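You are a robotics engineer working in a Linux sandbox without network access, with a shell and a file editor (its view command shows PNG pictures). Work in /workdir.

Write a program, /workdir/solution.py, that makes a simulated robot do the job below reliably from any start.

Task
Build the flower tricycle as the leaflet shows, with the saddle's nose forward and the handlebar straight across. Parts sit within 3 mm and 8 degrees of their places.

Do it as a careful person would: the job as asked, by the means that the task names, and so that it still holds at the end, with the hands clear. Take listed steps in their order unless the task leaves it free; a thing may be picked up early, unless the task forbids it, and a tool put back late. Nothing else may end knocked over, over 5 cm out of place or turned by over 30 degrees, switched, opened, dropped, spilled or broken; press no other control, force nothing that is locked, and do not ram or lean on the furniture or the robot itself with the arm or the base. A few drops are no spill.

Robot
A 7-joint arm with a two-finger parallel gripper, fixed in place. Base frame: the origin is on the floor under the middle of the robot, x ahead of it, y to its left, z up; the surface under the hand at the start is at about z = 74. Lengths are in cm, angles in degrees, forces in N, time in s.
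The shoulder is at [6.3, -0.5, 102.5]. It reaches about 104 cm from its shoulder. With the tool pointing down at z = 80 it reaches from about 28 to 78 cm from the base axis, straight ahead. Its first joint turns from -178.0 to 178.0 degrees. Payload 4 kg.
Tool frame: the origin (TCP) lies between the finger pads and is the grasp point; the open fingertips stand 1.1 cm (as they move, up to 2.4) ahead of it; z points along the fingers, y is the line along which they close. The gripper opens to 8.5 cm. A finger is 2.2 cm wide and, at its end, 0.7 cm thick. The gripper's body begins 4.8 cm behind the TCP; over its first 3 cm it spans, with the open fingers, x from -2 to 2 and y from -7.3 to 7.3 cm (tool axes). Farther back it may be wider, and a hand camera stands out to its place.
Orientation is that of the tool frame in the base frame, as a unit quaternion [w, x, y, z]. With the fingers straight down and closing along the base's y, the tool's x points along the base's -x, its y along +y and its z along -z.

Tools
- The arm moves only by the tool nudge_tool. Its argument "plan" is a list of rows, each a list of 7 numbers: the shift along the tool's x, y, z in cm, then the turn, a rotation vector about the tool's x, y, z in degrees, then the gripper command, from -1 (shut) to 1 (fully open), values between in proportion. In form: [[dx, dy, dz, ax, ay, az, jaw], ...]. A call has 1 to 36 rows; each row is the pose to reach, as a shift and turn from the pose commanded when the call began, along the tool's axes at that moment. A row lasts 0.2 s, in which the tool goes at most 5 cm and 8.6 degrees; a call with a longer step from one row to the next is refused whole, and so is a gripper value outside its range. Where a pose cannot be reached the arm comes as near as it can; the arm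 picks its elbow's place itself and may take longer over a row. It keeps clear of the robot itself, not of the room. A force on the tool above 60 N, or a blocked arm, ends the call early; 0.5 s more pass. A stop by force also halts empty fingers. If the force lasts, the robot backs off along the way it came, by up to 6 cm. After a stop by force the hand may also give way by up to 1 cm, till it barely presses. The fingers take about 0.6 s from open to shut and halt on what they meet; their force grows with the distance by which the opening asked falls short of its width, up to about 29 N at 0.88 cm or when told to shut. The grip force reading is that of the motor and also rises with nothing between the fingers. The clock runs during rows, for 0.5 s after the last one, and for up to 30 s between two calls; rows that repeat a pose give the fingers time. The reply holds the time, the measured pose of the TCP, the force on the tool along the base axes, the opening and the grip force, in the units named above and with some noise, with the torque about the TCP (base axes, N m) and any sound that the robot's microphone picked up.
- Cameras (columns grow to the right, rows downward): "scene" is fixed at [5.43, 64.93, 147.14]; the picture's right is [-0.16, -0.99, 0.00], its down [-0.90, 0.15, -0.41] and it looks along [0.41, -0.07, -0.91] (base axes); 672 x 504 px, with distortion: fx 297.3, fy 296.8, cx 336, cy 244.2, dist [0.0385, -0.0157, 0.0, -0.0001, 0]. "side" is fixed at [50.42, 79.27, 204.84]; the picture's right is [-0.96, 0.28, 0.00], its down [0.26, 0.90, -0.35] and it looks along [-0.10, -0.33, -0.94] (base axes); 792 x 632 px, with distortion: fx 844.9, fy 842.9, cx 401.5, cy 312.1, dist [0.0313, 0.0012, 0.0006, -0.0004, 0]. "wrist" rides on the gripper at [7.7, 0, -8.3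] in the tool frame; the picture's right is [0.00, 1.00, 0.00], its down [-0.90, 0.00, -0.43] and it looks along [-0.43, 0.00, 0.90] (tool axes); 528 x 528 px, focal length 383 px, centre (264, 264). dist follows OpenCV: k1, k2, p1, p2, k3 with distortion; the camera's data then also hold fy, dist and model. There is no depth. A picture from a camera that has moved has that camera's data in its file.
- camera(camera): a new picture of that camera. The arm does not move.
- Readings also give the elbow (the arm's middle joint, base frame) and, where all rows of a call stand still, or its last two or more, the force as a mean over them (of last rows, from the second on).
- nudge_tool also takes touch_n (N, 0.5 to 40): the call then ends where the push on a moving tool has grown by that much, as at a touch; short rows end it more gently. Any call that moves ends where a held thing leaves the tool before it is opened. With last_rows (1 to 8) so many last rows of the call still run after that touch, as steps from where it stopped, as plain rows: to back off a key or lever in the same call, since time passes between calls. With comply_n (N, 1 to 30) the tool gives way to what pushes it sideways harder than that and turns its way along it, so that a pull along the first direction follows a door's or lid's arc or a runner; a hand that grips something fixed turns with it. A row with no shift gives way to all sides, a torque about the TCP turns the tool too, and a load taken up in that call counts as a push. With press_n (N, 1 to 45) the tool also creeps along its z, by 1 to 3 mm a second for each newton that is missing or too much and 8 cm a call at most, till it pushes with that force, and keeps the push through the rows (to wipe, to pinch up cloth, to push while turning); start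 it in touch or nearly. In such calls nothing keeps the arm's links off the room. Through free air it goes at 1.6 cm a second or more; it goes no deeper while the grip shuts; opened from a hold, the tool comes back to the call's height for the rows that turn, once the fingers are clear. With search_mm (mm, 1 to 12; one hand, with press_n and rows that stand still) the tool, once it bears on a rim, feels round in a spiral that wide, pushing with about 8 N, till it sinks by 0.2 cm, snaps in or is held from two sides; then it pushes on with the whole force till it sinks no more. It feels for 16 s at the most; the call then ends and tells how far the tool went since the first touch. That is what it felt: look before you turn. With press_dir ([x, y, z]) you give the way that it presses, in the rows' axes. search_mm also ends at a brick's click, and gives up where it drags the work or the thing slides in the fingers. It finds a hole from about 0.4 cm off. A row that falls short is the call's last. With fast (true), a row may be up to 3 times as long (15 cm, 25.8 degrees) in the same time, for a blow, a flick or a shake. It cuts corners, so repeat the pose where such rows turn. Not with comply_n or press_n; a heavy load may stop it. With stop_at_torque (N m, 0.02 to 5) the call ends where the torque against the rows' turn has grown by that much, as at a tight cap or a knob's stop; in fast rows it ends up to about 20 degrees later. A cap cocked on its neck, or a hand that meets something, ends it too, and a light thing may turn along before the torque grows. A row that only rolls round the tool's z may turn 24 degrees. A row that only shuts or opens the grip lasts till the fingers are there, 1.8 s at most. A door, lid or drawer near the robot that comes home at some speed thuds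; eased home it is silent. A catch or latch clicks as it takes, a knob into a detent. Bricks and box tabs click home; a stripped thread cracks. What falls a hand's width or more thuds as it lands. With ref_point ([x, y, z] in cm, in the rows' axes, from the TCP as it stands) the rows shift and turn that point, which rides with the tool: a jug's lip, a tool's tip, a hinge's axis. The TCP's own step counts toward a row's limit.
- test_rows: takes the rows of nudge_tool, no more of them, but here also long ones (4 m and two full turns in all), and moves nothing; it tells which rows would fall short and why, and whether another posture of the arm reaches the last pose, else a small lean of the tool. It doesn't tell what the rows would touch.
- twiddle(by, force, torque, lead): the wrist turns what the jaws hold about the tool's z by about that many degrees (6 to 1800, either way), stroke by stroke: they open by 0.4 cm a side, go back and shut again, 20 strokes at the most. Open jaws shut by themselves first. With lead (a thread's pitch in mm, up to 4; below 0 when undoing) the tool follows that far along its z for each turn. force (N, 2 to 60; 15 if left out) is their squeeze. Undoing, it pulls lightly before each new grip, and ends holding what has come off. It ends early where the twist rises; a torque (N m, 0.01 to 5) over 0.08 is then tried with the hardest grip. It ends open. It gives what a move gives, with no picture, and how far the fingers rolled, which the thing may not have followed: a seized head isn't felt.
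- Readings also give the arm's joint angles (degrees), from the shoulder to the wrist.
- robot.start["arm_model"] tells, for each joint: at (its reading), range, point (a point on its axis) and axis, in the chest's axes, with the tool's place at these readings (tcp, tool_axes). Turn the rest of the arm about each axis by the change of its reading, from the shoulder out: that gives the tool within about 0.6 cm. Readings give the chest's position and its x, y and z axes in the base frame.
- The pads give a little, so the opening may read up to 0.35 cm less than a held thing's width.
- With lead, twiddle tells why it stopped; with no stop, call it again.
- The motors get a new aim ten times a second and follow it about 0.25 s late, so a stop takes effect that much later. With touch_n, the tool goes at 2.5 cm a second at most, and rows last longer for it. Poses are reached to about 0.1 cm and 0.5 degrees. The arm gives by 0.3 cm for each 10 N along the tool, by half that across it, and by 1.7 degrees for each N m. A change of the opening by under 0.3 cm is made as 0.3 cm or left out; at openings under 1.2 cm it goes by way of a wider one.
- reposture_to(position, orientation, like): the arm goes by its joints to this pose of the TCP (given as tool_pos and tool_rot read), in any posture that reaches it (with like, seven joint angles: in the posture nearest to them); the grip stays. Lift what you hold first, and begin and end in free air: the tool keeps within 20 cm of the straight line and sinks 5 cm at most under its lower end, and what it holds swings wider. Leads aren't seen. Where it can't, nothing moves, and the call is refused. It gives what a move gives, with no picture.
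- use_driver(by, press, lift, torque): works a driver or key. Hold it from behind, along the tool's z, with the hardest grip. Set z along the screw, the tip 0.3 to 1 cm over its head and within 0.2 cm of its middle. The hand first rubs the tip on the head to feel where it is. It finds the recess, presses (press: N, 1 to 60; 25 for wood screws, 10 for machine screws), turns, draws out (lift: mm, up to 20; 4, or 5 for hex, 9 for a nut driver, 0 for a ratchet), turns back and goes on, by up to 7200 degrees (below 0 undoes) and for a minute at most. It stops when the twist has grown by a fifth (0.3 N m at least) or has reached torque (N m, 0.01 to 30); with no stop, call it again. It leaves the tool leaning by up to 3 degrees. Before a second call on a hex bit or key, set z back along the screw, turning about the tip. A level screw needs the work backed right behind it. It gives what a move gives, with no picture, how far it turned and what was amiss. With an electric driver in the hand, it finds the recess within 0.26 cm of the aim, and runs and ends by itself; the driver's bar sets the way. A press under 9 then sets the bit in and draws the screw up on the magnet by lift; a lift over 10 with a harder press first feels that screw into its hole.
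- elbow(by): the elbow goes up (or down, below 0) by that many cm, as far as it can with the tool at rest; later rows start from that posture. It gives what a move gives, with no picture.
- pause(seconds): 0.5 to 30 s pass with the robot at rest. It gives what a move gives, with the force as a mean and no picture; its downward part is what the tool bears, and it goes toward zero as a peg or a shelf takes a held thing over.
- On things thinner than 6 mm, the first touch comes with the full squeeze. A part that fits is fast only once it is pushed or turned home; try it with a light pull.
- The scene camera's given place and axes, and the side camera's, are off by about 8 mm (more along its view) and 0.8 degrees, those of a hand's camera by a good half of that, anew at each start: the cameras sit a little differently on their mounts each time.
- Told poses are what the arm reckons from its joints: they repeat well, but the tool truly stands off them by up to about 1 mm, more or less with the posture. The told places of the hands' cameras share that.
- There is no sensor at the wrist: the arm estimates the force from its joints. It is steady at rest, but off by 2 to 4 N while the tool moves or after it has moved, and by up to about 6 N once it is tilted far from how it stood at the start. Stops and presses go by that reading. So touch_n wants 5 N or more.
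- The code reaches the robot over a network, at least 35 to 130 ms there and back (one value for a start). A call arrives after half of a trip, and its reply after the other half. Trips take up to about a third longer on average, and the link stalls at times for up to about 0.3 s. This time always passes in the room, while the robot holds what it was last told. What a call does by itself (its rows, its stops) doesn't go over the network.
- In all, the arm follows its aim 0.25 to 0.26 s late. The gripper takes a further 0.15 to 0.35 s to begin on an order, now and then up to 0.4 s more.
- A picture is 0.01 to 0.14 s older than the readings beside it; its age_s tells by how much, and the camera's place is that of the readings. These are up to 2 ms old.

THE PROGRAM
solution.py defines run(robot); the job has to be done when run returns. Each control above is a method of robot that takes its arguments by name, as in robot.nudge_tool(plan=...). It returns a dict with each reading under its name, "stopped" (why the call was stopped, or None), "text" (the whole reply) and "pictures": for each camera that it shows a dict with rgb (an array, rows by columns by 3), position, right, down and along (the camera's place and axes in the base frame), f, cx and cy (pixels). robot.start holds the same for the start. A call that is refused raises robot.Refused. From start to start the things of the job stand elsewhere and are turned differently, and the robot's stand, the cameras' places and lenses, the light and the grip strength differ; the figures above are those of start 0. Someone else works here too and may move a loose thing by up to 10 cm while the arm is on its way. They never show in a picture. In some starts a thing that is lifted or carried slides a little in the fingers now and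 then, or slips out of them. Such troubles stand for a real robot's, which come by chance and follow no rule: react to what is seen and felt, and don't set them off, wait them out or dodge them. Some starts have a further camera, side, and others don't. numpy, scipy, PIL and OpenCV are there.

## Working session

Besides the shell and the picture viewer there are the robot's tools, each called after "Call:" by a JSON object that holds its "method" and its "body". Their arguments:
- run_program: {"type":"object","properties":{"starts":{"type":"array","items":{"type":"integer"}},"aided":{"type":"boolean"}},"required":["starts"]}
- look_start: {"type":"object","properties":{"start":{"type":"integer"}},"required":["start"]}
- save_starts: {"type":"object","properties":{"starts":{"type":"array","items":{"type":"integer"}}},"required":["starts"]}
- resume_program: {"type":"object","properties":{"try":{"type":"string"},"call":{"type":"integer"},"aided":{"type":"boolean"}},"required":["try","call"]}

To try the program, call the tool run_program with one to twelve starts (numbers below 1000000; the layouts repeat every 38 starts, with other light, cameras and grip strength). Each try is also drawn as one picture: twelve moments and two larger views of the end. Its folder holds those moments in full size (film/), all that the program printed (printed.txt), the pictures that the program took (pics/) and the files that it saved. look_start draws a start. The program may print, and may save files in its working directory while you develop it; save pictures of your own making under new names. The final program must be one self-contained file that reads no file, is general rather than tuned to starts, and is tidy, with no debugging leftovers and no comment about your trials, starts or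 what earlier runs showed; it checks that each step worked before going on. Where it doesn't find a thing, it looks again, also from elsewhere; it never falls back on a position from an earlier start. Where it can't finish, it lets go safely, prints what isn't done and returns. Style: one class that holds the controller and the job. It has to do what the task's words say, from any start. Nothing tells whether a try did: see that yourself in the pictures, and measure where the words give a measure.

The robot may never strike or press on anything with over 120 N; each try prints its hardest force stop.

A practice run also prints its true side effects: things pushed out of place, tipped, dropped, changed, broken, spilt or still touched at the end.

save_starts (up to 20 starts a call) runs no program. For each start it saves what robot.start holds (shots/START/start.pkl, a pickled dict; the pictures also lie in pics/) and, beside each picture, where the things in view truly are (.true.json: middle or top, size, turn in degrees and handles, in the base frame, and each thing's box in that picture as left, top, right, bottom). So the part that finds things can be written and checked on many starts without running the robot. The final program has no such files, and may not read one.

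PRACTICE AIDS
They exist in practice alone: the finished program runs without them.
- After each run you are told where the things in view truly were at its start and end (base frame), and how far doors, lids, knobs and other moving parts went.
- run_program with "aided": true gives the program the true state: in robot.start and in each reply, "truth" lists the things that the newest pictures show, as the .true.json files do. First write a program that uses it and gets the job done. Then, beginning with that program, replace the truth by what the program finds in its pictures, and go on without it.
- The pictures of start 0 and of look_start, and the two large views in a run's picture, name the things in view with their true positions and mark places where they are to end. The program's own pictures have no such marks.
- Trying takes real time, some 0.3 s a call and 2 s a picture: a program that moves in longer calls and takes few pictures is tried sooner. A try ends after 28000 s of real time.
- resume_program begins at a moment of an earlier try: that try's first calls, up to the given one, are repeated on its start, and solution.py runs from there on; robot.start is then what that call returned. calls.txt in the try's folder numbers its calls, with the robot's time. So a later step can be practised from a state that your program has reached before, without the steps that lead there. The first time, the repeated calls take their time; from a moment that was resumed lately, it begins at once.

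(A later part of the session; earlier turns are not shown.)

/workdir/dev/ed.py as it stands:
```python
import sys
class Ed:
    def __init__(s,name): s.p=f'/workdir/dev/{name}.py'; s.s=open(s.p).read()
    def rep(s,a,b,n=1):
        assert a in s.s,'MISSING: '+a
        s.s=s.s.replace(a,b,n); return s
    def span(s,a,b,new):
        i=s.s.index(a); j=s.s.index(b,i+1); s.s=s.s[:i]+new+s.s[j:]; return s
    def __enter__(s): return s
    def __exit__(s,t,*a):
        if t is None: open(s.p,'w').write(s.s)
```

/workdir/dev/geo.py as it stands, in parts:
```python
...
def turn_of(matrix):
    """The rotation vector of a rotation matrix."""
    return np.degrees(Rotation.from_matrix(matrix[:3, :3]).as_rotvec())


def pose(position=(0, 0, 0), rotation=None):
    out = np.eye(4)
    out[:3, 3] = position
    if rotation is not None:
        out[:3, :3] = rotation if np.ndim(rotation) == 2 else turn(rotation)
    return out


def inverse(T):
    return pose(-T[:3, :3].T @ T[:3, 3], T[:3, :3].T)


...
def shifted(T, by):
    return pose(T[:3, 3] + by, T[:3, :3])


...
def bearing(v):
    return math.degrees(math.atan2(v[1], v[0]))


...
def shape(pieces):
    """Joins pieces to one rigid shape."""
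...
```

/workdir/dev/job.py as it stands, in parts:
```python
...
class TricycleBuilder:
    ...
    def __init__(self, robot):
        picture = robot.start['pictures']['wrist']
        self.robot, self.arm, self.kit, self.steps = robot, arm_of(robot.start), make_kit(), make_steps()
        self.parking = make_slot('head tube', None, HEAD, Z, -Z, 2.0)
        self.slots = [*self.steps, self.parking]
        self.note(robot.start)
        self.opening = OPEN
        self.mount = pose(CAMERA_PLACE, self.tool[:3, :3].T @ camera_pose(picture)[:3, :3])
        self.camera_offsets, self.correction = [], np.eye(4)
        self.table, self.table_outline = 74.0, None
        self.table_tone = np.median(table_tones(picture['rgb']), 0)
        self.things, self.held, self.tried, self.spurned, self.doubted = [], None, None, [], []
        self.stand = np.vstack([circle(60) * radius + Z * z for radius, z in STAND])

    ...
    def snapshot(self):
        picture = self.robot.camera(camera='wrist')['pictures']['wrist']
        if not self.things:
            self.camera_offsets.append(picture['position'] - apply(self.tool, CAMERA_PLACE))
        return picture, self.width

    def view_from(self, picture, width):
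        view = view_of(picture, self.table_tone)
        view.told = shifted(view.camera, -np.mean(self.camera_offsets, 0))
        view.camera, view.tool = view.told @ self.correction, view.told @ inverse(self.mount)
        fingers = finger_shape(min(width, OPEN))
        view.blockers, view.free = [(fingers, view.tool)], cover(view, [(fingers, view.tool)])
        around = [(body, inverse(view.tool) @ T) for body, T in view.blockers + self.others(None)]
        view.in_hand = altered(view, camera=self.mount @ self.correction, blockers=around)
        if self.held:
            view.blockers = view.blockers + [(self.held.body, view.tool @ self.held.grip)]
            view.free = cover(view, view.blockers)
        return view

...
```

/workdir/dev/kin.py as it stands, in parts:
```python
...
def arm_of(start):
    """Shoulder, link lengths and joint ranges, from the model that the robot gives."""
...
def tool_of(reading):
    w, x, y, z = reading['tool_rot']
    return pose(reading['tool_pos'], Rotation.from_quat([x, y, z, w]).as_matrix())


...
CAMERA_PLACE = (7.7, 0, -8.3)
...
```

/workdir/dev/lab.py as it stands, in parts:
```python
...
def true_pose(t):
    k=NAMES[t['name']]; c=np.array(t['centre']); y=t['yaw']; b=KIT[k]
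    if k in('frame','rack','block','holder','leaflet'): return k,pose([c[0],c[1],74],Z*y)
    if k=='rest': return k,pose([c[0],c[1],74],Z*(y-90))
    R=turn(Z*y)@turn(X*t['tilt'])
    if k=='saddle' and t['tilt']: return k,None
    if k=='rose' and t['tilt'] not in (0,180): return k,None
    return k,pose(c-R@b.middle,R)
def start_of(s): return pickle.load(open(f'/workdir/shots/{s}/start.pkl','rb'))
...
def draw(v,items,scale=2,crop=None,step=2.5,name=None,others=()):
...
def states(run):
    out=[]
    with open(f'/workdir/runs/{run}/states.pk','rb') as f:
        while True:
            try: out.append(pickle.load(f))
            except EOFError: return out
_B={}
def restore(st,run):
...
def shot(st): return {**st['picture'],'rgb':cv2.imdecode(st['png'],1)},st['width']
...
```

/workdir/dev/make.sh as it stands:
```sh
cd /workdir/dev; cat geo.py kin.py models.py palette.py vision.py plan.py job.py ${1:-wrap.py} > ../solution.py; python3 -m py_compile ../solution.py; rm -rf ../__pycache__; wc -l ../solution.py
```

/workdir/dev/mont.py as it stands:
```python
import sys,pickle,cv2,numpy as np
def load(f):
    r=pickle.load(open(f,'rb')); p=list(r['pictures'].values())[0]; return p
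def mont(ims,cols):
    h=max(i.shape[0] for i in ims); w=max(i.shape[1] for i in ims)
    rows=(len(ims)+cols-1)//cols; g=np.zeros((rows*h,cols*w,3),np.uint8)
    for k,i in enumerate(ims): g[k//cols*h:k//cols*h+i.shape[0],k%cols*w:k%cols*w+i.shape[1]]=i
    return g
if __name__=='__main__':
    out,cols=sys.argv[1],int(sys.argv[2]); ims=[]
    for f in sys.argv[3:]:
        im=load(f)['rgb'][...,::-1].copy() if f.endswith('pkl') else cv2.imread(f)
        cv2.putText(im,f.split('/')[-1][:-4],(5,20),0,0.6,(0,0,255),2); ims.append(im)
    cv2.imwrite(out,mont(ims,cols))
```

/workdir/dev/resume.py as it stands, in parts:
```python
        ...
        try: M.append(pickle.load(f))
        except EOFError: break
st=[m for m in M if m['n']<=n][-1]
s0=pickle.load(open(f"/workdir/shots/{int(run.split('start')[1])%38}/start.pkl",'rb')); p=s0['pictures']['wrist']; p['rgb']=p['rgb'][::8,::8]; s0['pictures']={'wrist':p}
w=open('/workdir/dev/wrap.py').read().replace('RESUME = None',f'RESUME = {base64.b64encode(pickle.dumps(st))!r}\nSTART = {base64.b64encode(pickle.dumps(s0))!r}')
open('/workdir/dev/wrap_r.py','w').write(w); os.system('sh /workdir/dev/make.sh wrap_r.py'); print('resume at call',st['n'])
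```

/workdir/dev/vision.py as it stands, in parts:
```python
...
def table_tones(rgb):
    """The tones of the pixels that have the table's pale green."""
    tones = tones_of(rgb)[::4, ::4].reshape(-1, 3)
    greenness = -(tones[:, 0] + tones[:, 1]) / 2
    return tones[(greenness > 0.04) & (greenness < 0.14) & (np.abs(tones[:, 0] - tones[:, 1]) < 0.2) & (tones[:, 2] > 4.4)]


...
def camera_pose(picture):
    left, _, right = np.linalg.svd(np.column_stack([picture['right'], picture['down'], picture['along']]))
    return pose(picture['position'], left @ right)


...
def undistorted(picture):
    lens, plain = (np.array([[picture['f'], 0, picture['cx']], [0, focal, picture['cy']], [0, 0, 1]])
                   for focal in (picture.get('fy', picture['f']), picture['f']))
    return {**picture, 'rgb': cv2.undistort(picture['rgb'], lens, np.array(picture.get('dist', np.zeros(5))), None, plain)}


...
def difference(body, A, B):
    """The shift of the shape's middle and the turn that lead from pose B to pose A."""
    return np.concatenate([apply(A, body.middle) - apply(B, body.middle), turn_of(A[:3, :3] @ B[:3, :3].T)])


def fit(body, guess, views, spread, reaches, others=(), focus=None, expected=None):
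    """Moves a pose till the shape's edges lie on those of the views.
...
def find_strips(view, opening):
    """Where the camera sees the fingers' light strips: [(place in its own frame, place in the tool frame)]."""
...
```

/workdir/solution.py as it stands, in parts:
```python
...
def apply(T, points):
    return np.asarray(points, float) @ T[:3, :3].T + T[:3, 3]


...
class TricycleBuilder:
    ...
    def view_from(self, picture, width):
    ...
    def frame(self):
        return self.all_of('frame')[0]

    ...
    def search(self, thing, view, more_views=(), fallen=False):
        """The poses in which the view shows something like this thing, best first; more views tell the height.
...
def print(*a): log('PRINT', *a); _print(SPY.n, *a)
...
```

```bash
cd /workdir; cp dev/clean_031.txt solution.py; grep -E "SURVEY|locate|grip|MOUNTED" runs/033_start245/log.txt | head -24 | cut -c1-150; sed -n 283,326p dev/vision.py; cat > dev/t36.py <<'E'
exec(open('/workdir/dev/lab.py').read())
run=sys.argv[1]; S=states(run); ims=[]
for st in S:
    if not st['things'] or np.abs(st['correction']-np.eye(4)).max()>0: continue
    b=restore(st,run); v=b.view_from(*shot(st)); op=round(st['opening'],1)
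    if op>8: continue
    strips=find_strips(v.in_hand,op); found=b.search(b.frame,v)
    tr=[true_pose(t)[1] for t in st['truth'] if t['name']=='tricycle frame']
    seen=fit(b.frame.body,found[0].pose,[v],(2,2,2,2,2,2),(8,5,3,2,2)) if found else None
    print(st['n'],op,'strips',[np.round(apply(b.mount,s)-k,2) for s,k in strips],seen and (round(seen.agreement,2),np.round(difference(b.frame.body,seen.pose,tr[0]),2)))
    ims.append(draw(v,[(b.frame.body,seen.pose)] if seen else [],scale=0.8,name=str(st['n'])))
while len(ims)%3: ims.append(ims[0]*0)
cv2.imwrite('/tmp/v.png',np.vstack([np.hstack(ims[k:k+3]) for k in range(0,len(ims),3)]))
E
export OMP_NUM_THREADS=1 OPENBLAS_NUM_THREADS=1; python3 dev/t36.py 033_start245
```

```text
28 73 SURVEY table 73.93 [0.49,0.45,-1.07] leaflet:[56.9 60.9 87.2]0 frame:[31.9 39.1 80.4]0 block:[59.5 18.2 75.2]0 holder:[48.4  1.6 75.6]0 handleba
31 111 locate wheel 1 moved [0.22,-0.0,-0.0,0.1,-0.03,0.4] err [-0.08,-0.15,-0.08] tilt 90/90
33 113 locate wheel 2 moved [0.0,-0.06,-0.0,0.21,-0.07,-0.1] err [-0.08,-0.21,-0.08] tilt 90/90
41 126 locate frame 1 moved [0.15,0.06,-0.01,-0.07,0.04,0.14] err [-0.02,0.05,-0.08] tilt 0/0
41 126 grip wheel [0.01,-0.03,0.02,0.74,0.07,0.11] err [0.05,-0.05,-0.16] tilt 91/90
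43 128 locate frame 2 moved [0.03,0.01,-0.01,0.03,-0.05,-0.01] err [0.01,0.05,-0.09] tilt 0/0
43 128 grip wheel [-0.0,0.0,0.0,-0.03,0.11,0.0] err [-0.02,-0.06,-0.16] tilt 90/90
45 130 locate frame 3 moved [0.02,0.0,-0.01,-0.01,0.01,-0.04] err [0.03,0.06,-0.1] tilt 0/0
45 130 grip wheel [-0.0,0.0,0.01,-0.02,0.08,-0.01] err [0.01,-0.01,-0.16] tilt 90/90
48 133 locate frame 1 moved [0.04,0.03,0.02,0.18,0.09,0.17] err [0.07,0.09,-0.08] tilt 0/0
48 133 grip wheel [0.01,0.02,-0.01,-0.33,-0.27,-0.19] err [0.08,-0.09,-0.18] tilt 90/90
50 137 locate frame 1 moved [-0.01,0.02,-0.01,-0.18,-0.23,-0.02] err [0.06,0.1,-0.08] tilt 0/0
50 137 grip wheel [0.01,-0.0,-0.01,0.14,0.05,0.1] err [0.04,-0.04,-0.16] tilt 90/90
53 141 locate frame 1 moved [-0.07,-0.08,-0.03,0.14,0.29,-0.14] err [-0.02,0.03,-0.11] tilt 0/0
53 141 MOUNTED left rear wheel 1 True [0.05,-0.04,-0.02,0.18] err [0.01,-0.07,-0.07] tilt 90/90
57 165 locate wheel 1 moved [0.22,-0.05,-0.0,0.02,-0.01,-0.13] err [-0.07,-0.12,-0.08] tilt 90/90
59 167 locate wheel 2 moved [-0.02,-0.06,-0.0,0.12,-0.04,0.21] err [-0.08,-0.18,-0.08] tilt 90/90
68 185 locate frame 1 moved [0.02,-0.05,0.03,-0.07,-0.08,-0.24] err [-0.0,-0.03,-0.08] tilt 0/0
68 185 grip wheel [0.01,-0.03,0.01,0.76,-0.03,-0.02] err [0.04,0.0,-0.08] tilt 91/91
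70 187 locate frame 2 moved [0.0,0.01,-0.01,0.06,0.06,0.01] err [0.0,-0.02,-0.08] tilt 0/0
70 187 grip wheel [0.0,-0.0,0.0,0.04,0.05,0.02] err [0.03,0.01,-0.13] tilt 90/90
72 188 locate frame 3 moved [0.0,0.01,-0.01,0.05,-0.07,-0.02] err [0.0,-0.01,-0.09] tilt 0/0
72 188 grip wheel [-0.0,-0.0,0.0,0.03,-0.0,-0.02] err [0.02,0.02,-0.07] tilt 90/90
75 192 locate frame 1 moved [0.02,0.06,0.01,-0.09,0.0,0.09] err [0.02,0.05,-0.08] tilt 0/0
def fit(body, guess, views, spread, reaches, others=(), focus=None, expected=None):
    """Moves a pose till the shape's edges lie on those of the views.

    spread tells how far the pose may be from the expected one (three shifts, three turns, or their covariance).
    Edges near the point focus count most. Gives the pose, its covariance, and how many edge points were found
    (support) as a share of those in view (agreement)."""
    prior = np.linalg.inv(np.diag(np.square(spread)) if np.ndim(spread) == 1 else spread)
    expected, T = guess if expected is None else expected, guess
    for reach in reaches:
        found = [edge_rows(body, T, view, reach, others) for view in views]
        points, rows, offsets, clear, scatter = map(np.concatenate, zip(*found))
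        rows, offsets = rows / scatter[:, None], offsets / scatter
        base = clear / 4 if focus is None else clear / 4 / (1 + (np.linalg.norm(points - focus, axis=1) / 5) ** 2)
        stray, move = difference(body, T, expected), np.zeros(6)
        for width in (1, 0.5, 0.3, 0.2, 0.2):
            weights = base / (1 + ((offsets - rows @ move) / max(0.6, reach * width)) ** 2) ** 2
            information = rows.T @ (rows * weights[:, None]) + prior
            move = np.linalg.solve(information, rows.T @ (weights * offsets) - prior @ stray)
        T = shifted(turned(body, T, move[3:]), move[:3])
    support = clear @ np.exp(-0.5 * (offsets - rows @ move) ** 2)
    return SimpleNamespace(pose=T, covariance=np.linalg.inv(information), support=support,
                           agreement=support / max(len(clear), 1))


def best_agreeing(body, fits, view, others=()):
    """The first of the fits that suits the newest view about as well as the last one, made on that view alone."""
    alone = [fit(body, f.pose, [view], (1e-3,) * 6, (2,), others).agreement for f in fits]
    return next(f for f, agreement in zip(fits, alone) if agreement >= 0.85 * alone[-1])


def find_strips(view, opening):
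    """Where the camera sees the fingers' light strips: [(place in its own frame, place in the tool frame)]."""
    strips, tip, bare = strip_shape(opening), fingertip(opening), altered(view, blockers=[])
    marks = [(y, z, dy, 0) for y, dy in ((0.19, -1), (0.7, 1)) for z in (1.5, 2.0, 2.5, 3.0, 3.5)]
    marks += [(y, 3.76, 0, 1) for y in (0.3, 0.45, 0.6)]
    pairs = np.array([(1.1, side * (opening / 2 + y + out * dy), tip - z - out * dz)
                      for side in (-1, 1) for y, z, dy, dz in marks for out in (-0.09, 0.09)])
    shifts = np.mgrid[-1.3:1.3:0.08, -1:1:0.07, -1.6:1.6:0.1].reshape(3, -1).T
    light = sample(np.log(view.soft.mean(2) + 10), pixels_of(view, pairs + shifts[:, None]))
    contrast = np.clip(light[:, ::2] - light[:, 1::2], -0.3, 0.3).mean(1) - light[:, ::2].std(1)
    seen = max([fit(strips, pose(shifts[k]), [bare], (1, 1, 1, 0.5, 0.5, 0.7), (4, 3, 2, 2)) for k in contrast.argsort()[-4:]],
               key=lambda f: f.agreement)
    places = [strips.middle + side * 2.5 * Y for side in (-1, 1)]
    return [(apply(inverse(view.camera) @ seen.pose, p), p) for p in places if seen.agreement > 0.6]
13 6.0 strips [array([ 0.05, -0.52,  1.21]), array([ 0.04, -0.52,  1.21])] (np.float64(0.84), array([-0.17,  0.79, -1.2 ,  0.22, -0.09, -0.52]))
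16 4.5 strips [array([ 0.03, -0.52,  1.23]), array([ 0.03, -0.52,  1.23])] (np.float64(0.84), array([ 0.67,  0.06, -1.21,  0.19, -0.22, -0.52]))
19 3.2 strips [array([ 0.01, -0.52,  1.25]), array([ 0.01, -0.52,  1.25])] (np.float64(0.83), array([-1.18,  0.24, -1.14,  0.12,  0.04, -0.53]))
22 4.5 strips [array([ 0.04, -0.52,  1.22]), array([ 0.04, -0.52,  1.22])] (np.float64(0.86), array([ 0.34,  0.56, -1.24,  0.19, -0.17, -0.53]))
25 4.5 strips [array([ 0.04, -0.52,  1.22]), array([ 0.04, -0.52,  1.22])] (np.float64(0.83), array([-0.79,  0.69, -1.19,  0.18,  0.06, -0.53]))
28 4.5 strips [array([ 0.04, -0.52,  1.22]), array([ 0.03, -0.52,  1.23])] (np.float64(0.86), array([-0.2 ,  0.81, -1.24,  0.25, -0.08, -0.54]))
```

```bash
cd /workdir; cat > dev/t37.py <<'E'
exec(open('/workdir/dev/lab.py').read())
def gather(run):
    S=states(run); sight=[]; strips=[]
    for st in S:
        if not st['things'] or np.abs(st['correction']-np.eye(4)).max()>0: continue
        b=restore(st,run); v=b.view_from(*shot(st)); op=round(st['opening'],1)
        if op>8: continue
        strips+=find_strips(v.in_hand,op); found=b.search(b.frame,v)
        if found:
            seen=fit(b.frame.body,found[0].pose,[v],(2,2,2,2,2,2),(8,5,3,2,2)); sight.append((v,seen)); b.frame.pose=seen.pose
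        tr=[true_pose(t)[1] for t in st['truth'] if t['name']=='tricycle frame']
    return b,sight,strips,tr,S
def solve(b,sightings,strips,show=True):
    frame=b.frame
    def unpack(x): return pose(x[:3], x[3:6]), pose(x[6:9], Z * x[9])
    def misfits(x):
        correction, T = unpack(x)
        rows = [x[:6] / 0.7, [(x[8] - b.table) / 0.3]]
        rows += [(apply(b.mount @ correction, seen) - known) / 0.04 for seen, known in strips]
        for view, seen in sightings:
            off = difference(frame.body, view.camera @ inverse(view.told @ correction) @ T, seen.pose)
            rows.append(np.linalg.solve(np.linalg.cholesky(seen.covariance + np.eye(6) * 0.025 ** 2), off))
        return rows
    s=least_squares(lambda x:np.concatenate(misfits(x)),[0]*6+[*frame.pose[:3,3],bearing(frame.pose[:3,0])])
    print(round(s.cost,1),np.round(s.x,2))
    if show: print('   ',*[np.round(r,1) for r in misfits(s.x)][:4],'\n   ',*[np.round(r,1) for r in misfits(s.x)][-len(sightings):])
    return s
if __name__=='__main__':
    b,sight,strips,tr,S=gather(sys.argv[1]); print(tr[0][:3,3])
    for k in range(3,len(sight)+1): solve(b,sight[k-3:k],strips[:2*k])
    solve(b,sight,strips)
    print(np.mean(b.camera_offsets,0),np.round(b.camera_offsets,2))
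E
export OMP_NUM_THREADS=1 OPENBLAS_NUM_THREADS=1; python3 dev/t37.py 033_start245; grep -h SURVEY runs/02[0-9]*/log.txt runs/030*/log.txt | awk '{print $1,$5,$6}' | sort -u | tr '\n' ';'
```

```text
[32.1 39.1 74. ]
29.0 [ 0.5   0.46 -1.07 -0.71  0.09 -0.05 31.9  39.   73.95 26.54]
    [ 0.7  0.7 -1.5 -1.   0.1 -0.1] [-0.2] [-0.4  0.  -0.9] [-0.6  0.  -1. ] 
    [-1.3 -0.7 -0.2  2.2 -1.4 -0.1] [-1.5  1.5 -0.2 -2.1 -2.8  0.3] [ 2.3 -1.2 -0.1  2.7  2.1 -0.3]
31.1 [ 0.5   0.45 -1.07 -0.71  0.1  -0.02 31.9  38.99 73.93 26.5 ]
    [ 0.7  0.6 -1.5 -1.   0.1 -0. ] [-0.2] [-0.3 -0.  -0.7] [-0.5 -0.  -0.9] 
    [-1.5  1.4 -0.5 -2.  -2.9  0.3] [ 2.3 -1.8 -0.3  2.7  2.2 -0.4] [-1.5  0.   0.2  0.6 -3.1  0.1]
29.3 [ 0.49  0.44 -1.07 -0.68  0.13 -0.25 31.88 39.05 73.93 26.74]
    [ 0.7  0.6 -1.5 -1.   0.2 -0.4] [-0.2] [-0.3  0.1 -0.7] [-0.1  0.1 -0.7] 
    [ 2.  -0.1 -0.5  2.6  2.  -0.2] [-2.9  1.5  0.1  0.6 -2.9  0.4] [ 0.5 -2.  -0.1  3.  -0.2 -0.2]
24.8 [ 0.49  0.45 -1.07 -0.62  0.1  -0.19 31.93 39.09 73.93 26.67]
    [ 0.7  0.6 -1.5 -0.9  0.1 -0.3] [-0.2] [-0.1  0.  -0.6] [ 0.   0.  -0.7] 
    [-2.2  2.3 -0.1  0.4 -2.5  0.4] [ 2.3 -2.  -0.5  2.6 -0.6 -0.4] [-1.  -0.9  0.2  1.7 -1.5  0. ]
52.4 [ 0.5   0.46 -1.07 -0.68  0.09 -0.07 31.91 39.03 73.94 26.56]
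    [ 0.7  0.7 -1.5 -1.   0.1 -0.1] [-0.2] [-0.5  0.  -0.8] [-0.6  0.  -0.9] 
    [-1.4 -0.1 -0.4  2.1 -1.3 -0. ] [-1.6  2.5 -0.6 -1.9 -2.7  0.4] [ 2.6 -0.7 -0.4  2.6  1.9 -0.3] [-1.5  1.   0.2  0.5 -3.   0.3] [ 1.4 -2.4 -0.1  3.  -0.4 -0.3] [-0.9 -1.5  0.4  2.  -1.7  0. ]
[0.4   0.132 0.105] [[ 0.44  0.12  0.09]
 [ 0.42  0.16  0.12]
 [ 0.27  0.29  0.1 ]
 [ 0.47 -0.04  0.11]]
15 73.98 [-0.23,-0.11,0.23];15 73.98 [-0.23,-0.11,0.24];15 74.00 [-0.1,0.46,0.24];15 74.00 [0.0,-0.14,0.26];15 74.01 [0.0,-0.14,0.25];15 74.02 [0.33,-0.12,0.14];15 74.03 [-0.41,0.51,0.76];15 74.04 [-0.65,-0.17,-0.82];15 74.04 [0.0,0.06,-0.81];15 74.08 [-0.28,0.1,-0.53];15 74.10 [0.45,-0.23,-0.11];16 74.01 [-0.01,-0.01,0.15];16 74.06 [-0.32,-0.15,0.05];17 73.97 [-0.13,0.34,0.43];17 74.00 [-0.07,-0.12,-0.18];17 74.00 [-0.21,-0.19,0.43];17 74.00 [0.39,-0.03,0.46];17 74.01 [-0.1,-0.44,-0.56];17 74.01 [-0.16,0.19,0.35];17 74.02 [0.04,0.36,0.82];17 74.03 [-0.05,0.03,-0.05];17 74.03 [-0.11,0.21,-0.41];17 74.04 [0.19,-0.02,-0.64];17 74.06 [-0.03,-0.1,0.83];17 74.15 [-0.33,-0.09,-0.74];18 73.97 [0.19,0.5,-0.99];18 73.98 [0.19,0.5,-0.99];18 74.00 [0.11,-0.3,0.5];18 74.00 [0.22,-0.06,-0.28];18 74.05 [-0.17,-0.15,1.07];18 74.08 [0.41,-0.03,-0.5];19 74.02 [0.17,0.22,0.63];19 74.03 [0.22,0.19,0.57];19 74.03 [0.3,0.39,-0.13];19 74.04 [0.52,-0.19,-1.08];19 74.05 [-0.44,-0.04,-0.19];19 74.05 [0.13,0.15,-0.72];19 74.06 [-0.15,0.12,-0.07];19 74.06 [0.11,0.16,-0.79];19 74.08 [0.07,-0.36,-0.54];19 74.10 [-0.1,-0.52,-0.0];19 74.11 [-0.13,0.49,0.17];20 73.97 [0.28,-0.17,-0.23];20 74.01 [-0.03,-0.29,1.53];20 74.02 [-0.09,0.15,-0.25];20 74.04 [0.2,-0.15,-0.61];21 74.01 [0.1,0.02,-0.17];21 74.03 [0.18,-0.02,-0.64];21 74.04 [-0.58,-0.17,0.25];21 74.04 [0.03,-0.52,-0.28];21 74.06 [-0.29,0.38,-0.1];22 73.99 [-0.17,-0.06,-0.48];22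 74.02 [0.11,-0.31,-0.25];23 74.02 [0.31,0.48,-0.08];23 74.10 [-0.09,0.05,-1.22];35 74.01 [0.27,0.02,-0.34];35 74.01 [0.27,0.03,-0.34];
```

```bash
cd /workdir; cat > dev/t38.py <<'E'
exec(open('/workdir/dev/lab.py').read())
for run in sys.argv[1:]:
    S=states(run); print(run)
    O=np.array([st['picture']['position']-apply(st['tool'],CAMERA_PLACE) for st in S])
    for st,o in list(zip(S,O))[:14]:
        T=st['tool']; print(st['n'],np.round(o,2),np.round(T[:3,:3].T@o,2),np.round(T[:3,3]),round(bearing(T[:3,0])),np.round(turn_of(inverse(T@st['mount'])@camera_pose(st['picture'])),2))
    print('all',O.mean(0),O.std(0),np.median(O,0),len(O))
E
export OMP_NUM_THREADS=1 OPENBLAS_NUM_THREADS=1; python3 dev/t38.py 033_start245 030_start212;  sed -n 36,50p dev/vision.py; cat runs/032_start245/pics/003_wrist.json | head -c 900
```

```text
033_start245
2 [0.44 0.12 0.09] [0.42 0.02 0.19] [ 47.  15. 117.] 18 [ 0.08 -0.03 -0.07]
4 [0.42 0.16 0.12] [0.4  0.18 0.15] [ 35.  35. 117.] 45 [ 0.21 -0.12 -0.07]
7 [0.27 0.29 0.1 ] [0.35 0.17 0.13] [ 15.  47. 117.] 72 [0.09 0.04 0.06]
10 [ 0.47 -0.04  0.11] [ 0.45 -0.03  0.19] [ 48.  -8. 117.] -9 [ 0.08 -0.08 -0.13]
13 [ 0.38  0.24 -0.01] [0.41 0.15 0.11] [ 31.  38. 103.] 51 [ 0.06  0.03 -0.05]
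16 [ 0.44 -0.09  0.01] [ 0.43 -0.05  0.13] [ 29.  43. 102.] -17 [ 0.09 -0.07 -0.08]
19 [0.04 0.23 0.02] [0.18 0.15 0.03] [ 36.  37. 102.] 118 [0.09 0.07 0.03]
22 [ 0.45  0.06 -0.03] [0.42 0.08 0.15] [ 28.  40. 102.] 18 [ 0.07 -0.02  0.03]
25 [ 0.18  0.32 -0.02] [0.31 0.16 0.1 ] [ 33.  37. 102.] 85 [ 0.09  0.04 -0.03]
28 [ 0.39  0.25 -0.03] [0.42 0.15 0.14] [ 30.  38. 102.] 52 [ 0.1  -0.02 -0.02]
31 [ 0.42 -0.07 -0.07] [ 0.42 -0.07  0.07] [10. 48. 95.] -19 [ 0.05 -0.03 -0.13]
33 [ 0.42 -0.07 -0.07] [ 0.42 -0.06  0.07] [12. 52. 89.] -19 [ 0.09  0.01 -0.07]
35 [ 0.43 -0.05 -0.07] [ 0.42 -0.09  0.07] [12. 52. 84.] -19 [ 0.09  0.06 -0.16]
41 [ 0.4   0.12 -0.08] [0.41 0.07 0.08] [19. 46. 93.] 26 [ 0.14  0.02 -0.07]
all [ 0.41   0.094 -0.062] [0.066 0.092 0.055] [ 0.423  0.117 -0.076] 55
030_start212
2 [-0.15 -0.03  0.05] [-0.08 -0.09 -0.12] [ 34.  35. 117.] 46 [ 0.11 -0.05 -0.05]
5 [-0.14 -0.02  0.02] [-0.04 -0.13 -0.05] [ 15.  47. 117.] 72 [0.05 0.08 0.06]
8 [-0.16 -0.    0.05] [-0.1  -0.05 -0.13] [ 47.  16. 117.] 18 [ 0.06  0.08 -0.02]
10 [-0.14  0.02  0.02] [-0.11  0.   -0.1 ] [ 49.  -7. 117.] -9 [0.06 0.01 0.  ]
13 [-0.17 -0.02  0.01] [-0.13 -0.11 -0.05] [ 33.  34. 103.] 45 [0.06 0.01 0.01]
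16 [-0.16 -0.    0.04] [-0.13  0.07 -0.07] [ 32.  39. 102.] -22 [0.15 0.02 0.12]
19 [-0.17 -0.03  0.04] [ 0.05 -0.17 -0.01] [ 38.  33. 102.] 114 [-0.    0.02  0.02]
22 [-0.17  0.    0.04] [-0.1   0.14 -0.04] [19. 55. 95.] -56 [0.18 0.04 0.02]
24 [-0.17  0.04  0.07] [-0.13  0.12 -0.07] [22. 57. 89.] -56 [ 0.1   0.01 -0.04]
26 [-0.18 -0.03  0.05] [-0.08  0.16 -0.05] [22. 57. 84.] -56 [ 0.11 -0.08  0.09]
32 [-0.17 -0.03  0.02] [-0.16  0.07 -0.03] [30. 50. 90.] -15 [0.07 0.03 0.07]
34 [-0.14 -0.01  0.05] [-0.14  0.05 -0.05] [30. 50. 88.] -14 [0.08 0.08 0.04]
36 [-0.16  0.01  0.04] [-0.16  0.03 -0.04] [29. 48. 85.] -14 [ 0.07  0.11 -0.04]
39 [-0.18 -0.02  0.03] [-0.17  0.06 -0.03] [29. 46. 85.] -14 [ 0.1  -0.01  0.11]
all [-0.167 -0.023  0.043] [0.019 0.021 0.017] [-0.167 -0.023  0.044] 173


def camera_pose(picture):
    left, _, right = np.linalg.svd(np.column_stack([picture['right'], picture['down'], picture['along']]))
    return pose(picture['position'], left @ right)


def view_of(picture, table_tone):
    """A picture without distortion, made ready for measuring."""
    rgb = picture['rgb']
    return SimpleNamespace(rgb=rgb, soft=cv2.GaussianBlur(rgb.astype(np.float32), (0, 0), 0.7), focal=picture['f'],
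                           centre=np.array([picture['cx'], picture['cy']]) - 0.5, colours=colour_maps(rgb, table_tone),
                           camera=camera_pose(picture), blockers=[], free=np.ones(rgb.shape[:2], np.uint8))


{"position": [48.54, 15.67, 127.93], "right": [0.3104, -0.9506, 0.0017], "down": [-0.9355, -0.3058, -0.1772], "along": [0.169, 0.0534, -0.9841], "f": 382.7, "cx": 264.0, "cy": 264.0, "age_s": 0.036}
```

```bash
cd /workdir; cat > dev/t39.py <<'E'
exec(open('/workdir/dev/lab.py').read())
seen=set()
for f in sorted(glob.glob('/workdir/runs/0[23]*/states.pk'))[::-1]:
    run=f.split('/')[-2]; s=int(run.split('start')[1])
    if s in seen: continue
    S=states(run)
    if S[0]['n']>5: continue
    seen.add(s)
    O=np.array([st['picture']['position']-apply(st['tool'],CAMERA_PLACE) for st in S]); R=np.array([st['tool'][:3,:3] for st in S])
    A=np.concatenate([np.hstack([np.eye(3),r]) for r in R]); x=np.linalg.lstsq(A,O.ravel(),rcond=None)[0]
    print(s,np.round(x,2),'res',np.round((A@x-O.ravel()).std(),3),'f',S[0]['picture']['f'],np.round(turn_of(S[0]['mount']),1))
E
export OMP_NUM_THREADS=1 OPENBLAS_NUM_THREADS=1; python3 dev/t39.py | sed 's/  */ /g'; grep -n "CAMERA_PLACE" dev/{geo,kin,models,vision,plan,job}.py
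```

```text
245 [0.18 0.01 0.05 0.26 0.01 0.13] res 0.017 f 382.7 [-20. -20. 88.4]
213 [ 0.15 -0.02 0.04 -0.01 -0. -0. ] res 0.018 f 382.7 [-20.1 -20. 88.4]
212 [-0.16 -0.02 0.05 -0.01 -0. 0. ] res 0.018 f 382.7 [-20. -20. 88.3]
211 [-0.07 -0.13 0.04 -0.01 -0. -0. ] res 0.017 f 382.7 [-20. -20.1 88.3]
203 [-0.05 0.17 0.04 -0.01 -0. -0. ] res 0.018 f 382.7 [-20. -20. 88.4]
183 [ 0.18 -0.09 0.05 -0.01 -0. -0.01] res 0.017 f 382.7 [-20. -20. 88.4]
169 [-0.03 -0.14 0.04 -0.01 -0. 0. ] res 0.017 f 382.7 [-20. -20. 88.3]
167 [-0. 0.15 0.04 -0.01 0. 0. ] res 0.02 f 382.7 [-20. -19.9 88.3]
164 [-0.15 -0.1 0.05 -0.01 -0. -0. ] res 0.018 f 382.7 [-19.9 -20. 88.4]
162 [ 0.04 0.19 0.05 -0.02 -0. -0. ] res 0.017 f 382.7 [-20. -20.1 88.4]
161 [-0.19 -0.06 0.04 -0.01 0. -0.01] res 0.017 f 382.7 [-19.9 -20.1 88.3]
160 [-0.04 0.15 0.04 -0.01 0. -0.01] res 0.017 f 382.7 [-20. -20. 88.3]
159 [ 0.17 -0.07 0.05 -0.01 -0. 0. ] res 0.018 f 382.7 [-19.9 -19.9 88.4]
158 [ 0.04 0.18 0.05 -0.01 -0. -0. ] res 0.018 f 382.7 [-20.1 -20.1 88.3]
157 [-0.07 -0.15 0.05 -0.01 -0. 0.01] res 0.018 f 382.7 [-20. -19.9 88.3]
156 [-0.15 0.08 0.05 -0.01 -0. 0. ] res 0.018 f 382.7 [-20.1 -19.9 88.4]
155 [ 0.21 0.03 0.05 -0.02 -0. -0.01] res 0.018 f 382.7 [-19.9 -20. 88.3]
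92 [ 0.14 -0.15 0.05 -0.02 0. -0.01] res 0.019 f 382.7 [-20.2 -20. 88.3]
77 [-0.04 -0.16 0.04 -0.01 -0. -0. ] res 0.019 f 382.7 [-19.9 -20. 88.4]
76 [ 0.19 0. 0.05 -0.01 -0. -0. ] res 0.018 f 382.7 [-20. -20. 88.5]
73 [0.16 0.05 0.05 0.17 0. 0.09] res 0.017 f 382.7 [-20. -20. 88.3]
105 [-0.13 -0.07 0.03 -0.02 0. -0.01] res 0.019 f 382.7 [-20. -20. 88.4]
101 [-0.02 -0.18 0.05 -0.01 -0. 0. ] res 0.018 f 382.7 [-20. -19.9 88.4]
96 [-0.13 -0.08 0.04 -0.01 0. 0. ] res 0.018 f 382.7 [-20.1 -20. 88.5]
75 [-0.07 0.14 0.05 -0.01 -0. 0. ] res 0.019 f 382.7 [-19.9 -20.1 88.3]
74 [ 0.2 0.02 0.05 -0.01 0. 0. ] res 0.018 f 382.7 [-20. -20. 88.3]
51 [-0.18 0.12 0.05 -0.01 -0. 0. ] res 0.016 f 382.7 [-20. -19.9 88.4]
72 [ 0.17 0.07 0.05 -0.01 -0. -0. ] res 0.019 f 382.7 [-20. -19.9 88.3]
70 [ 0.15 0.09 0.04 -0.02 0. -0. ] res 0.018 f 382.7 [-20. -20. 88.3]
68 [-0.05 0.17 0.04 -0.01 0. -0.01] res 0.018 f 382.7 [-19.9 -20. 88.4]
67 [ 0.18 -0.06 0.05 -0.01 -0. 0. ] res 0.019 f 382.7 [-20. -20. 88.3]
65 [-0.15 -0.1 0.05 -0.01 -0. -0. ] res 0.018 f 382.7 [-20. -19.9 88.5]
63 [-0.12 -0.16 0.05 -0.01 -0. -0. ] res 0.017 f 382.7 [-19.9 -20. 88.4]
64 [-0.14 0.04 0.04 -0.01 0. -0. ] res 0.017 f 382.7 [-19.8 -20. 88.4]
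62 [ 0.04 -0.16 0.04 -0.01 0. 0. ] res 0.02 f 382.7 [-20. -20.1 88.4]
58 [ 0.08 0.16 0.05 -0.01 0. -0. ] res 0.019 f 382.7 [-20. -20. 88.4]
54 [-0.16 0.1 0.05 -0.01 0. -0. ] res 0.02 f 382.7 [-19.8 -20. 88.4]
61 [-0.19 -0.08 0.05 -0.01 -0. -0. ] res 0.017 f 382.7 [-19.9 -20. 88.4]
60 [-0.17 -0. 0.04 -0.01 0. 0. ] res 0.019 f 382.7 [-19.9 -20. 88.4]
59 [ 0.17 0.01 0.05 -0.12 -0. 0.22] res 0.018 f 382.7 [-19.9 -20. 88.4]
55 [ 0.14 -0.02 0.03 -0.01 -0. -0.01] res 0.018 f 382.7 [-20. -20. 88.4]
9 [-0.15 0.07 0.05 -0.01 -0. 0. ] res 0.019 f 382.7 [-20. -19.9 88.3]
8 [ 0.13 0.17 0.05 -0.01 0. -0. ] res 0.021 f 382.7 [-20. -20.1 88.4]
6 [-0.18 -0.03 0.04 -0.01 -0. -0. ] res 0.018 f 382.7 [-19.9 -20. 88.4]
3 [-0.11 0.14 0.04 -0.01 -0. -0. ] res 0.018 f 382.7 [-20. -20.1 88.3]
12 [-0.02 -0.15 0.03 -0.01 -0. -0.01] res 0.017 f 382.7 [-20. -19.9 88.3]
10 [ 0.1 0.18 0.05 -0.01 -0. 0. ] res 0.017 f 382.7 [-20. -19.8 88.4]
7 [-0.16 0.16 0.05 -0.01 0. -0.01] res 0.02 f 382.7 [-20.1 -20. 88.4]
5 [-0.14 0.09 0.04 -0.01 0. -0. ] res 0.018 f 382.7 [-20. -20. 88.4]
4 [-0.19 0.07 0.06 -0.01 0. 0.01] res 0.018 f 382.7 [-20.1 -20. 88.5]
36 [ 0.17 0.07 0.04 -0.01 0. -0. ] res 0.018 f 382.7 [-19.9 -19.9 88.3]
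31 [-0.1 -0.09 0.03 -0.01 0. -0. ] res 0.02 f 382.7 [-20. -20. 88.3]
15 [-0.05 0.13 0.03 -0.01 -0. -0.01] res 0.018 f 382.7 [-20. -19.9 88.4]
dev/kin.py:99:CAMERA_PLACE = (7.7, 0, -8.3)
dev/plan.py:43:    return 6 * np.clip((48 - angle(apply(grasp, CAMERA_PLACE) + length * Z, Z)) / 25, 0, 1)
dev/job.py:39:        self.mount = pose(CAMERA_PLACE, self.tool[:3, :3].T @ camera_pose(picture)[:3, :3])
dev/job.py:229:            self.camera_offsets.append(picture['position'] - apply(self.tool, CAMERA_PLACE))
```

```bash
cd /workdir/dev; sed -n 51,56p vision.py; sed -n 92,104p kin.py; python3 - <<'E'
from ed import Ed
with Ed('job') as e:
    e.rep("self.camera_offsets, self.correction = [], np.eye(4)","self.camera_readings, self.correction = [], np.eye(4)")
    e.rep("""        picture = self.robot.camera(camera='wrist')['pictures']['wrist']
        if not self.things:
            self.camera_offsets.append(picture['position'] - apply(self.tool, CAMERA_PLACE))
        return picture, self.width
""","""        picture = undistorted(self.robot.camera(camera='wrist')['pictures']['wrist'])
        self.camera_readings.append((self.tool[:3, :3], picture['position'] - apply(self.tool, CAMERA_PLACE)))
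        return picture, self.width

    def on_mount(self, camera):
        \"\"\"The camera's told pose, rid of a shift in the room and one on the hand by which it is off the tool's readings.\"\"\"
        rows = np.vstack([np.hstack([np.eye(3), axes]) for axes, _ in self.camera_readings])
        offsets = np.concatenate([offset for _, offset in self.camera_readings])
        in_room, on_hand = np.linalg.solve(rows.T @ rows + 0.005 * np.eye(6), rows.T @ offsets).reshape(2, 3)
        return shifted(camera, -in_room - (camera @ inverse(self.mount))[:3, :3] @ on_hand)
""")
    e.rep("view.told = shifted(view.camera, -np.mean(self.camera_offsets, 0))","view.told = self.on_mount(view.camera)")
s=open('lab.py').read()
s=s.replace("""            except EOFError: return out
""","""            except EOFError: break
    rd=[(st['tool'][:3,:3],st['picture']['position']-apply(st['tool'],CAMERA_PLACE)) for st in out]
    for k,st in enumerate(out): st.setdefault('camera_readings',rd[:k+1])
    return out
""")
open('lab.py','w').write(s)
E
grep -n "undistorted" *.py | grep -v "^t[0-9]"
```

```text
def undistorted(picture):
    lens, plain = (np.array([[picture['f'], 0, picture['cx']], [0, focal, picture['cy']], [0, 0, 1]])
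                   for focal in (picture.get('fy', picture['f']), picture['f']))
    return {**picture, 'rgb': cv2.undistort(picture['rgb'], lens, np.array(picture.get('dist', np.zeros(5))), None, plain)}




def fingertip(opening):
    """How far the fingertips stand ahead of the TCP; the fingers swing on links."""
    return math.sqrt(5.75 ** 2 - (opening / 2 - 0.55) ** 2) - 3.3


CAMERA_PLACE = (7.7, 0, -8.3)
FINGER_BOXES = 10


@functools.lru_cache(256)
def hand_boxes(narrow, wide):
job.py:227:        picture = undistorted(self.robot.camera(camera='wrist')['pictures']['wrist'])
job.py:416:        picture = undistorted(self.robot.camera(camera='scene')['pictures']['scene'])
vision.py:51:def undistorted(picture):
```

```bash
cd /workdir; export OMP_NUM_THREADS=1 OPENBLAS_NUM_THREADS=1; cat > dev/t40.py <<'E'
__name__='x'
exec(open('/workdir/dev/t37.py').read())
for run in sys.argv[1:]:
    b,sight,strips,tr,S=gather(run); print(run,tr and tr[0][:3,3])
    solve(b,sight[:3],strips[:6],False)
    p,_=shot(S[0]); print('  same',np.array_equal(undistorted(p)['rgb'],p['rgb']))
    R=[]
    for st in S[:150]:
        b=restore(st,run); R.append((b.on_mount(camera_pose(st['picture']))@inverse(b.mount)-st['tool'])[:3,3])
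    print('  resid',np.std(R,0),np.abs(R).max(0))
E
python3 dev/t40.py 033_start245 $(cd runs; ls -d 0*_start73 0*_start59 | tail -2) 030_start212
```

```text
033_start245 [32.1 39.1 74. ]
4.3 [ 0.5   0.52 -1.09 -0.21  0.1  -0.04 32.1  39.11 74.07 26.53]
  same True
  resid [0.016 0.016 0.015] [0.052 0.04  0.05 ]
026_start73 [29.7 41.8 74. ]
3.6 [ 0.19  0.54 -1.   -0.16  0.31  0.06 29.71 41.82 74.04 42.39]
  same True
  resid [0.018 0.019 0.016] [0.056 0.052 0.045]
027_start73 [29.7 41.8 74. ]
4.2 [ 0.19  0.54 -1.   -0.13  0.31  0.07 29.72 41.83 74.07 42.39]
  same True
  resid [0.016 0.016 0.018] [0.038 0.05  0.055]
030_start212 [34.9 35.8 74. ]
3.0 [  0.13   0.14  -0.72  -0.03  -0.16  -0.05  34.91  35.84  74.05 -14.6 ]
  same True
  resid [0.019 0.016 0.016] [0.057 0.051 0.049]
```

Call:
{"method": "save_starts", "body": {"starts": [1000,1001,1002,1003,1004,1005,1006,1007,1008,1009,1010,1011,1012,1013,1014,1015,1016,1017,1018,1019]}}

```text
shots/1000: start.pkl, pics/000_scene.true.json, pics/000_wrist.true.json, pics/000_side.true.json
shots/1001: start.pkl, pics/000_scene.true.json, pics/000_wrist.true.json, pics/000_side.true.json
shots/1002: start.pkl, pics/000_scene.true.json, pics/000_wrist.true.json, pics/000_side.true.json
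shots/1003: start.pkl, pics/000_scene.true.json, pics/000_wrist.true.json, pics/000_side.true.json
shots/1004: start.pkl, pics/000_scene.true.json, pics/000_wrist.true.json, pics/000_side.true.json
shots/1005: start.pkl, pics/000_scene.true.json, pics/000_wrist.true.json, pics/000_side.true.json
shots/1006: start.pkl, pics/000_scene.true.json, pics/000_wrist.true.json, pics/000_side.true.json
shots/1007: start.pkl, pics/000_scene.true.json, pics/000_wrist.true.json, pics/000_side.true.json
shots/1008: start.pkl, pics/000_scene.true.json, pics/000_wrist.true.json, pics/000_side.true.json
shots/1009: start.pkl, pics/000_scene.true.json, pics/000_wrist.true.json, pics/000_side.true.json
shots/1010: start.pkl, pics/000_scene.true.json, pics/000_wrist.true.json, pics/000_side.true.json
shots/1011: start.pkl, pics/000_scene.true.json, pics/000_wrist.true.json, pics/000_side.true.json
shots/1012: start.pkl, pics/000_scene.true.json, pics/000_wrist.true.json, pics/000_side.true.json
shots/1013: start.pkl, pics/000_scene.true.json, pics/000_wrist.true.json, pics/000_side.true.json
shots/1014: start.pkl, pics/000_scene.true.json, pics/000_wrist.true.json, pics/000_side.true.json
shots/1015: start.pkl, pics/000_scene.true.json, pics/000_wrist.true.json, pics/000_side.true.json
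shots/1016: start.pkl, pics/000_scene.true.json, pics/000_wrist.true.json, pics/000_side.true.json
shots/1017: start.pkl, pics/000_scene.true.json, pics/000_wrist.true.json, pics/000_side.true.json
shots/1018: start.pkl, pics/000_scene.true.json, pics/000_wrist.true.json, pics/000_side.true.json
shots/1019: start.pkl, pics/000_scene.true.json, pics/000_wrist.true.json, pics/000_side.true.json
```

Call:
{"method": "save_starts", "body": {"starts": [1020,1021,1022,1023,1024,1025,1026,1027,1028,1029,1030,1031,1032,1033,1034,1035,1036,1037,1038,1039]}}

```text
shots/1020: start.pkl, pics/000_scene.true.json, pics/000_wrist.true.json, pics/000_side.true.json
shots/1021: start.pkl, pics/000_scene.true.json, pics/000_wrist.true.json, pics/000_side.true.json
shots/1022: start.pkl, pics/000_scene.true.json, pics/000_wrist.true.json, pics/000_side.true.json
shots/1023: start.pkl, pics/000_scene.true.json, pics/000_wrist.true.json, pics/000_side.true.json
shots/1024: start.pkl, pics/000_scene.true.json, pics/000_wrist.true.json, pics/000_side.true.json
shots/1025: start.pkl, pics/000_scene.true.json, pics/000_wrist.true.json, pics/000_side.true.json
shots/1026: start.pkl, pics/000_scene.true.json, pics/000_wrist.true.json, pics/000_side.true.json
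shots/1027: start.pkl, pics/000_scene.true.json, pics/000_wrist.true.json, pics/000_side.true.json
shots/1028: start.pkl, pics/000_scene.true.json, pics/000_wrist.true.json, pics/000_side.true.json
shots/1029: start.pkl, pics/000_scene.true.json, pics/000_wrist.true.json, pics/000_side.true.json
shots/1030: start.pkl, pics/000_scene.true.json, pics/000_wrist.true.json, pics/000_side.true.json
shots/1031: start.pkl, pics/000_scene.true.json, pics/000_wrist.true.json, pics/000_side.true.json
shots/1032: start.pkl, pics/000_scene.true.json, pics/000_wrist.true.json, pics/000_side.true.json
shots/1033: start.pkl, pics/000_scene.true.json, pics/000_wrist.true.json, pics/000_side.true.json
shots/1034: start.pkl, pics/000_scene.true.json, pics/000_wrist.true.json, pics/000_side.true.json
shots/1035: start.pkl, pics/000_scene.true.json, pics/000_wrist.true.json, pics/000_side.true.json
shots/1036: start.pkl, pics/000_scene.true.json, pics/000_wrist.true.json, pics/000_side.true.json
shots/1037: start.pkl, pics/000_scene.true.json, pics/000_wrist.true.json, pics/000_side.true.json
shots/1038: start.pkl, pics/000_scene.true.json, pics/000_wrist.true.json, pics/000_side.true.json
shots/1039: start.pkl, pics/000_scene.true.json, pics/000_wrist.true.json, pics/000_side.true.json
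```

```bash
cd /workdir; export OMP_NUM_THREADS=1 OPENBLAS_NUM_THREADS=1; sed -n 8,35p dev/vision.py; cat > dev/t41.py <<'E'
exec(open('/workdir/dev/lab.py').read())
R=[]; keys=set()
for d in sorted(glob.glob('/workdir/shots/*'),key=lambda d:int(d.split('/')[-1])):
    s=int(d.split('/')[-1]); st=start_of(s); p=st['pictures']['wrist']; T=tool_of(st); keys.add((tuple(sorted(p)),tuple(sorted(st['pictures'])),p['rgb'].shape,st['pictures']['scene']['rgb'].shape))
    tones=table_tones(p['rgb']); g=p['rgb'].astype(np.float32).mean(2)
    a=arm_of(st)
    R.append([s,p['f'],p['cx'],*turn_of(inverse(T)@camera_pose(p)),np.linalg.norm(p['position']-apply(T,CAMERA_PLACE)),len(tones),*np.median(tones,0),np.median(np.abs(g-cv2.GaussianBlur(g,(0,0),1.5))),st['width'],*a.shoulder,T[2,3]])
R=np.array(R); np.set_printoptions(precision=2,linewidth=200)
for k in keys: print(k)
print(R.min(0)); print(R.max(0)); print(np.median(R,0))
for c in range(6,R.shape[1]-5): o=R[:,c].argsort(); print(c,[(int(R[i,0]),round(float(R[i,c]),2)) for i in [*o[:3],*o[-3:]]])
E
python3 dev/t41.py
```

```text
def tones_of(rgb):
    """Each pixel as the logarithms of red over green, blue over green, and green."""
    red, green, blue = np.log(cv2.GaussianBlur(rgb.astype(np.float32), (0, 0), 0.6) + 10).transpose(2, 0, 1)
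    return np.dstack([red - green, blue - green, green])


def table_tones(rgb):
    """The tones of the pixels that have the table's pale green."""
    tones = tones_of(rgb)[::4, ::4].reshape(-1, 3)
    greenness = -(tones[:, 0] + tones[:, 1]) / 2
    return tones[(greenness > 0.04) & (greenness < 0.14) & (np.abs(tones[:, 0] - tones[:, 1]) < 0.2) & (tones[:, 2] > 4.4)]


def colour_maps(rgb, table_tone):
    """For each colour, how well each pixel fits it, from 0 to 255 (no other colour fits better)."""
    tones = tones_of(rgb) - np.float32(table_tone)
    misfit = {}
    for name, mean, (a, b, c, d, e, f) in PALETTE:
        whitened = cv2.transform(tones - np.float32(mean), np.float32([[a, b, c], [0, d, e], [0, 0, f]]))
        value = cv2.transform(whitened * whitened, np.full((1, 3), 0.5)) - math.log(a * d * f)
        misfit[name] = np.minimum(misfit.get(name, value), value)
    least = np.minimum.reduce([*misfit.values(), np.full(rgb.shape[:2], ODD_COLOUR, np.float32)])
    maps = {name: (255 * np.exp((least - value) / 2.5)).astype(np.uint8) for name, value in misfit.items()}
    grey = cv2.GaussianBlur(tones[..., 2], (0, 0), 1.0)
    busy = cv2.blur((grey < cv2.dilate(grey, np.ones((5, 5))) - 0.12).astype(np.float32), (41, 41))
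    light = cv2.blur(np.float32(maps['white'] > 100), (41, 41))
    maps['print'] = np.uint8((busy > 0.12) & (light > 0.3) & (cv2.blur(maps['table'], (5, 5)) < 200)) * 255
    return maps
(('age_s', 'along', 'cx', 'cy', 'down', 'f', 'position', 'rgb', 'right'), ('scene', 'side', 'wrist'), (528, 528, 3), (504, 672, 3))
[   0.    382.7   264.    -20.18  -20.13   88.21    0.12 4249.     -0.17   -0.14    5.      0.47    8.5     5.97   -0.03  102.46   98.76]
[ 1039.     382.7    264.     -19.83   -19.82    88.48     0.27 11249.      -0.03    -0.01     5.43     1.81     8.53     6.02     0.03   102.51   109.62]
[1000.5   382.7   264.    -19.99  -19.99   88.36    0.18 8228.5    -0.1    -0.08    5.18    0.99    8.52    6.      0.    102.48  103.82]
6 [(1038, 0.12), (9, 0.12), (1, 0.12), (25, 0.24), (1010, 0.25), (1039, 0.27)]
7 [(1017, 4249.0), (1029, 4327.0), (3, 5603.0), (0, 10722.0), (33, 10903.0), (1037, 11249.0)]
8 [(1010, -0.17), (20, -0.16), (2, -0.15), (1033, -0.04), (0, -0.03), (18, -0.03)]
9 [(33, -0.14), (1013, -0.14), (1033, -0.13), (20, -0.04), (1, -0.03), (1010, -0.01)]
10 [(1024, 5.0), (2, 5.02), (1003, 5.04), (1037, 5.4), (18, 5.4), (14, 5.43)]
11 [(1, 0.47), (4, 0.49), (1004, 0.5), (13, 1.79), (1003, 1.81), (1001, 1.81)]
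```

```bash
cd /workdir; sh dev/make.sh; rm -rf runs/00[3-9]_* runs/01[0-9]_*
```

```text
2377 ../solution.py
```

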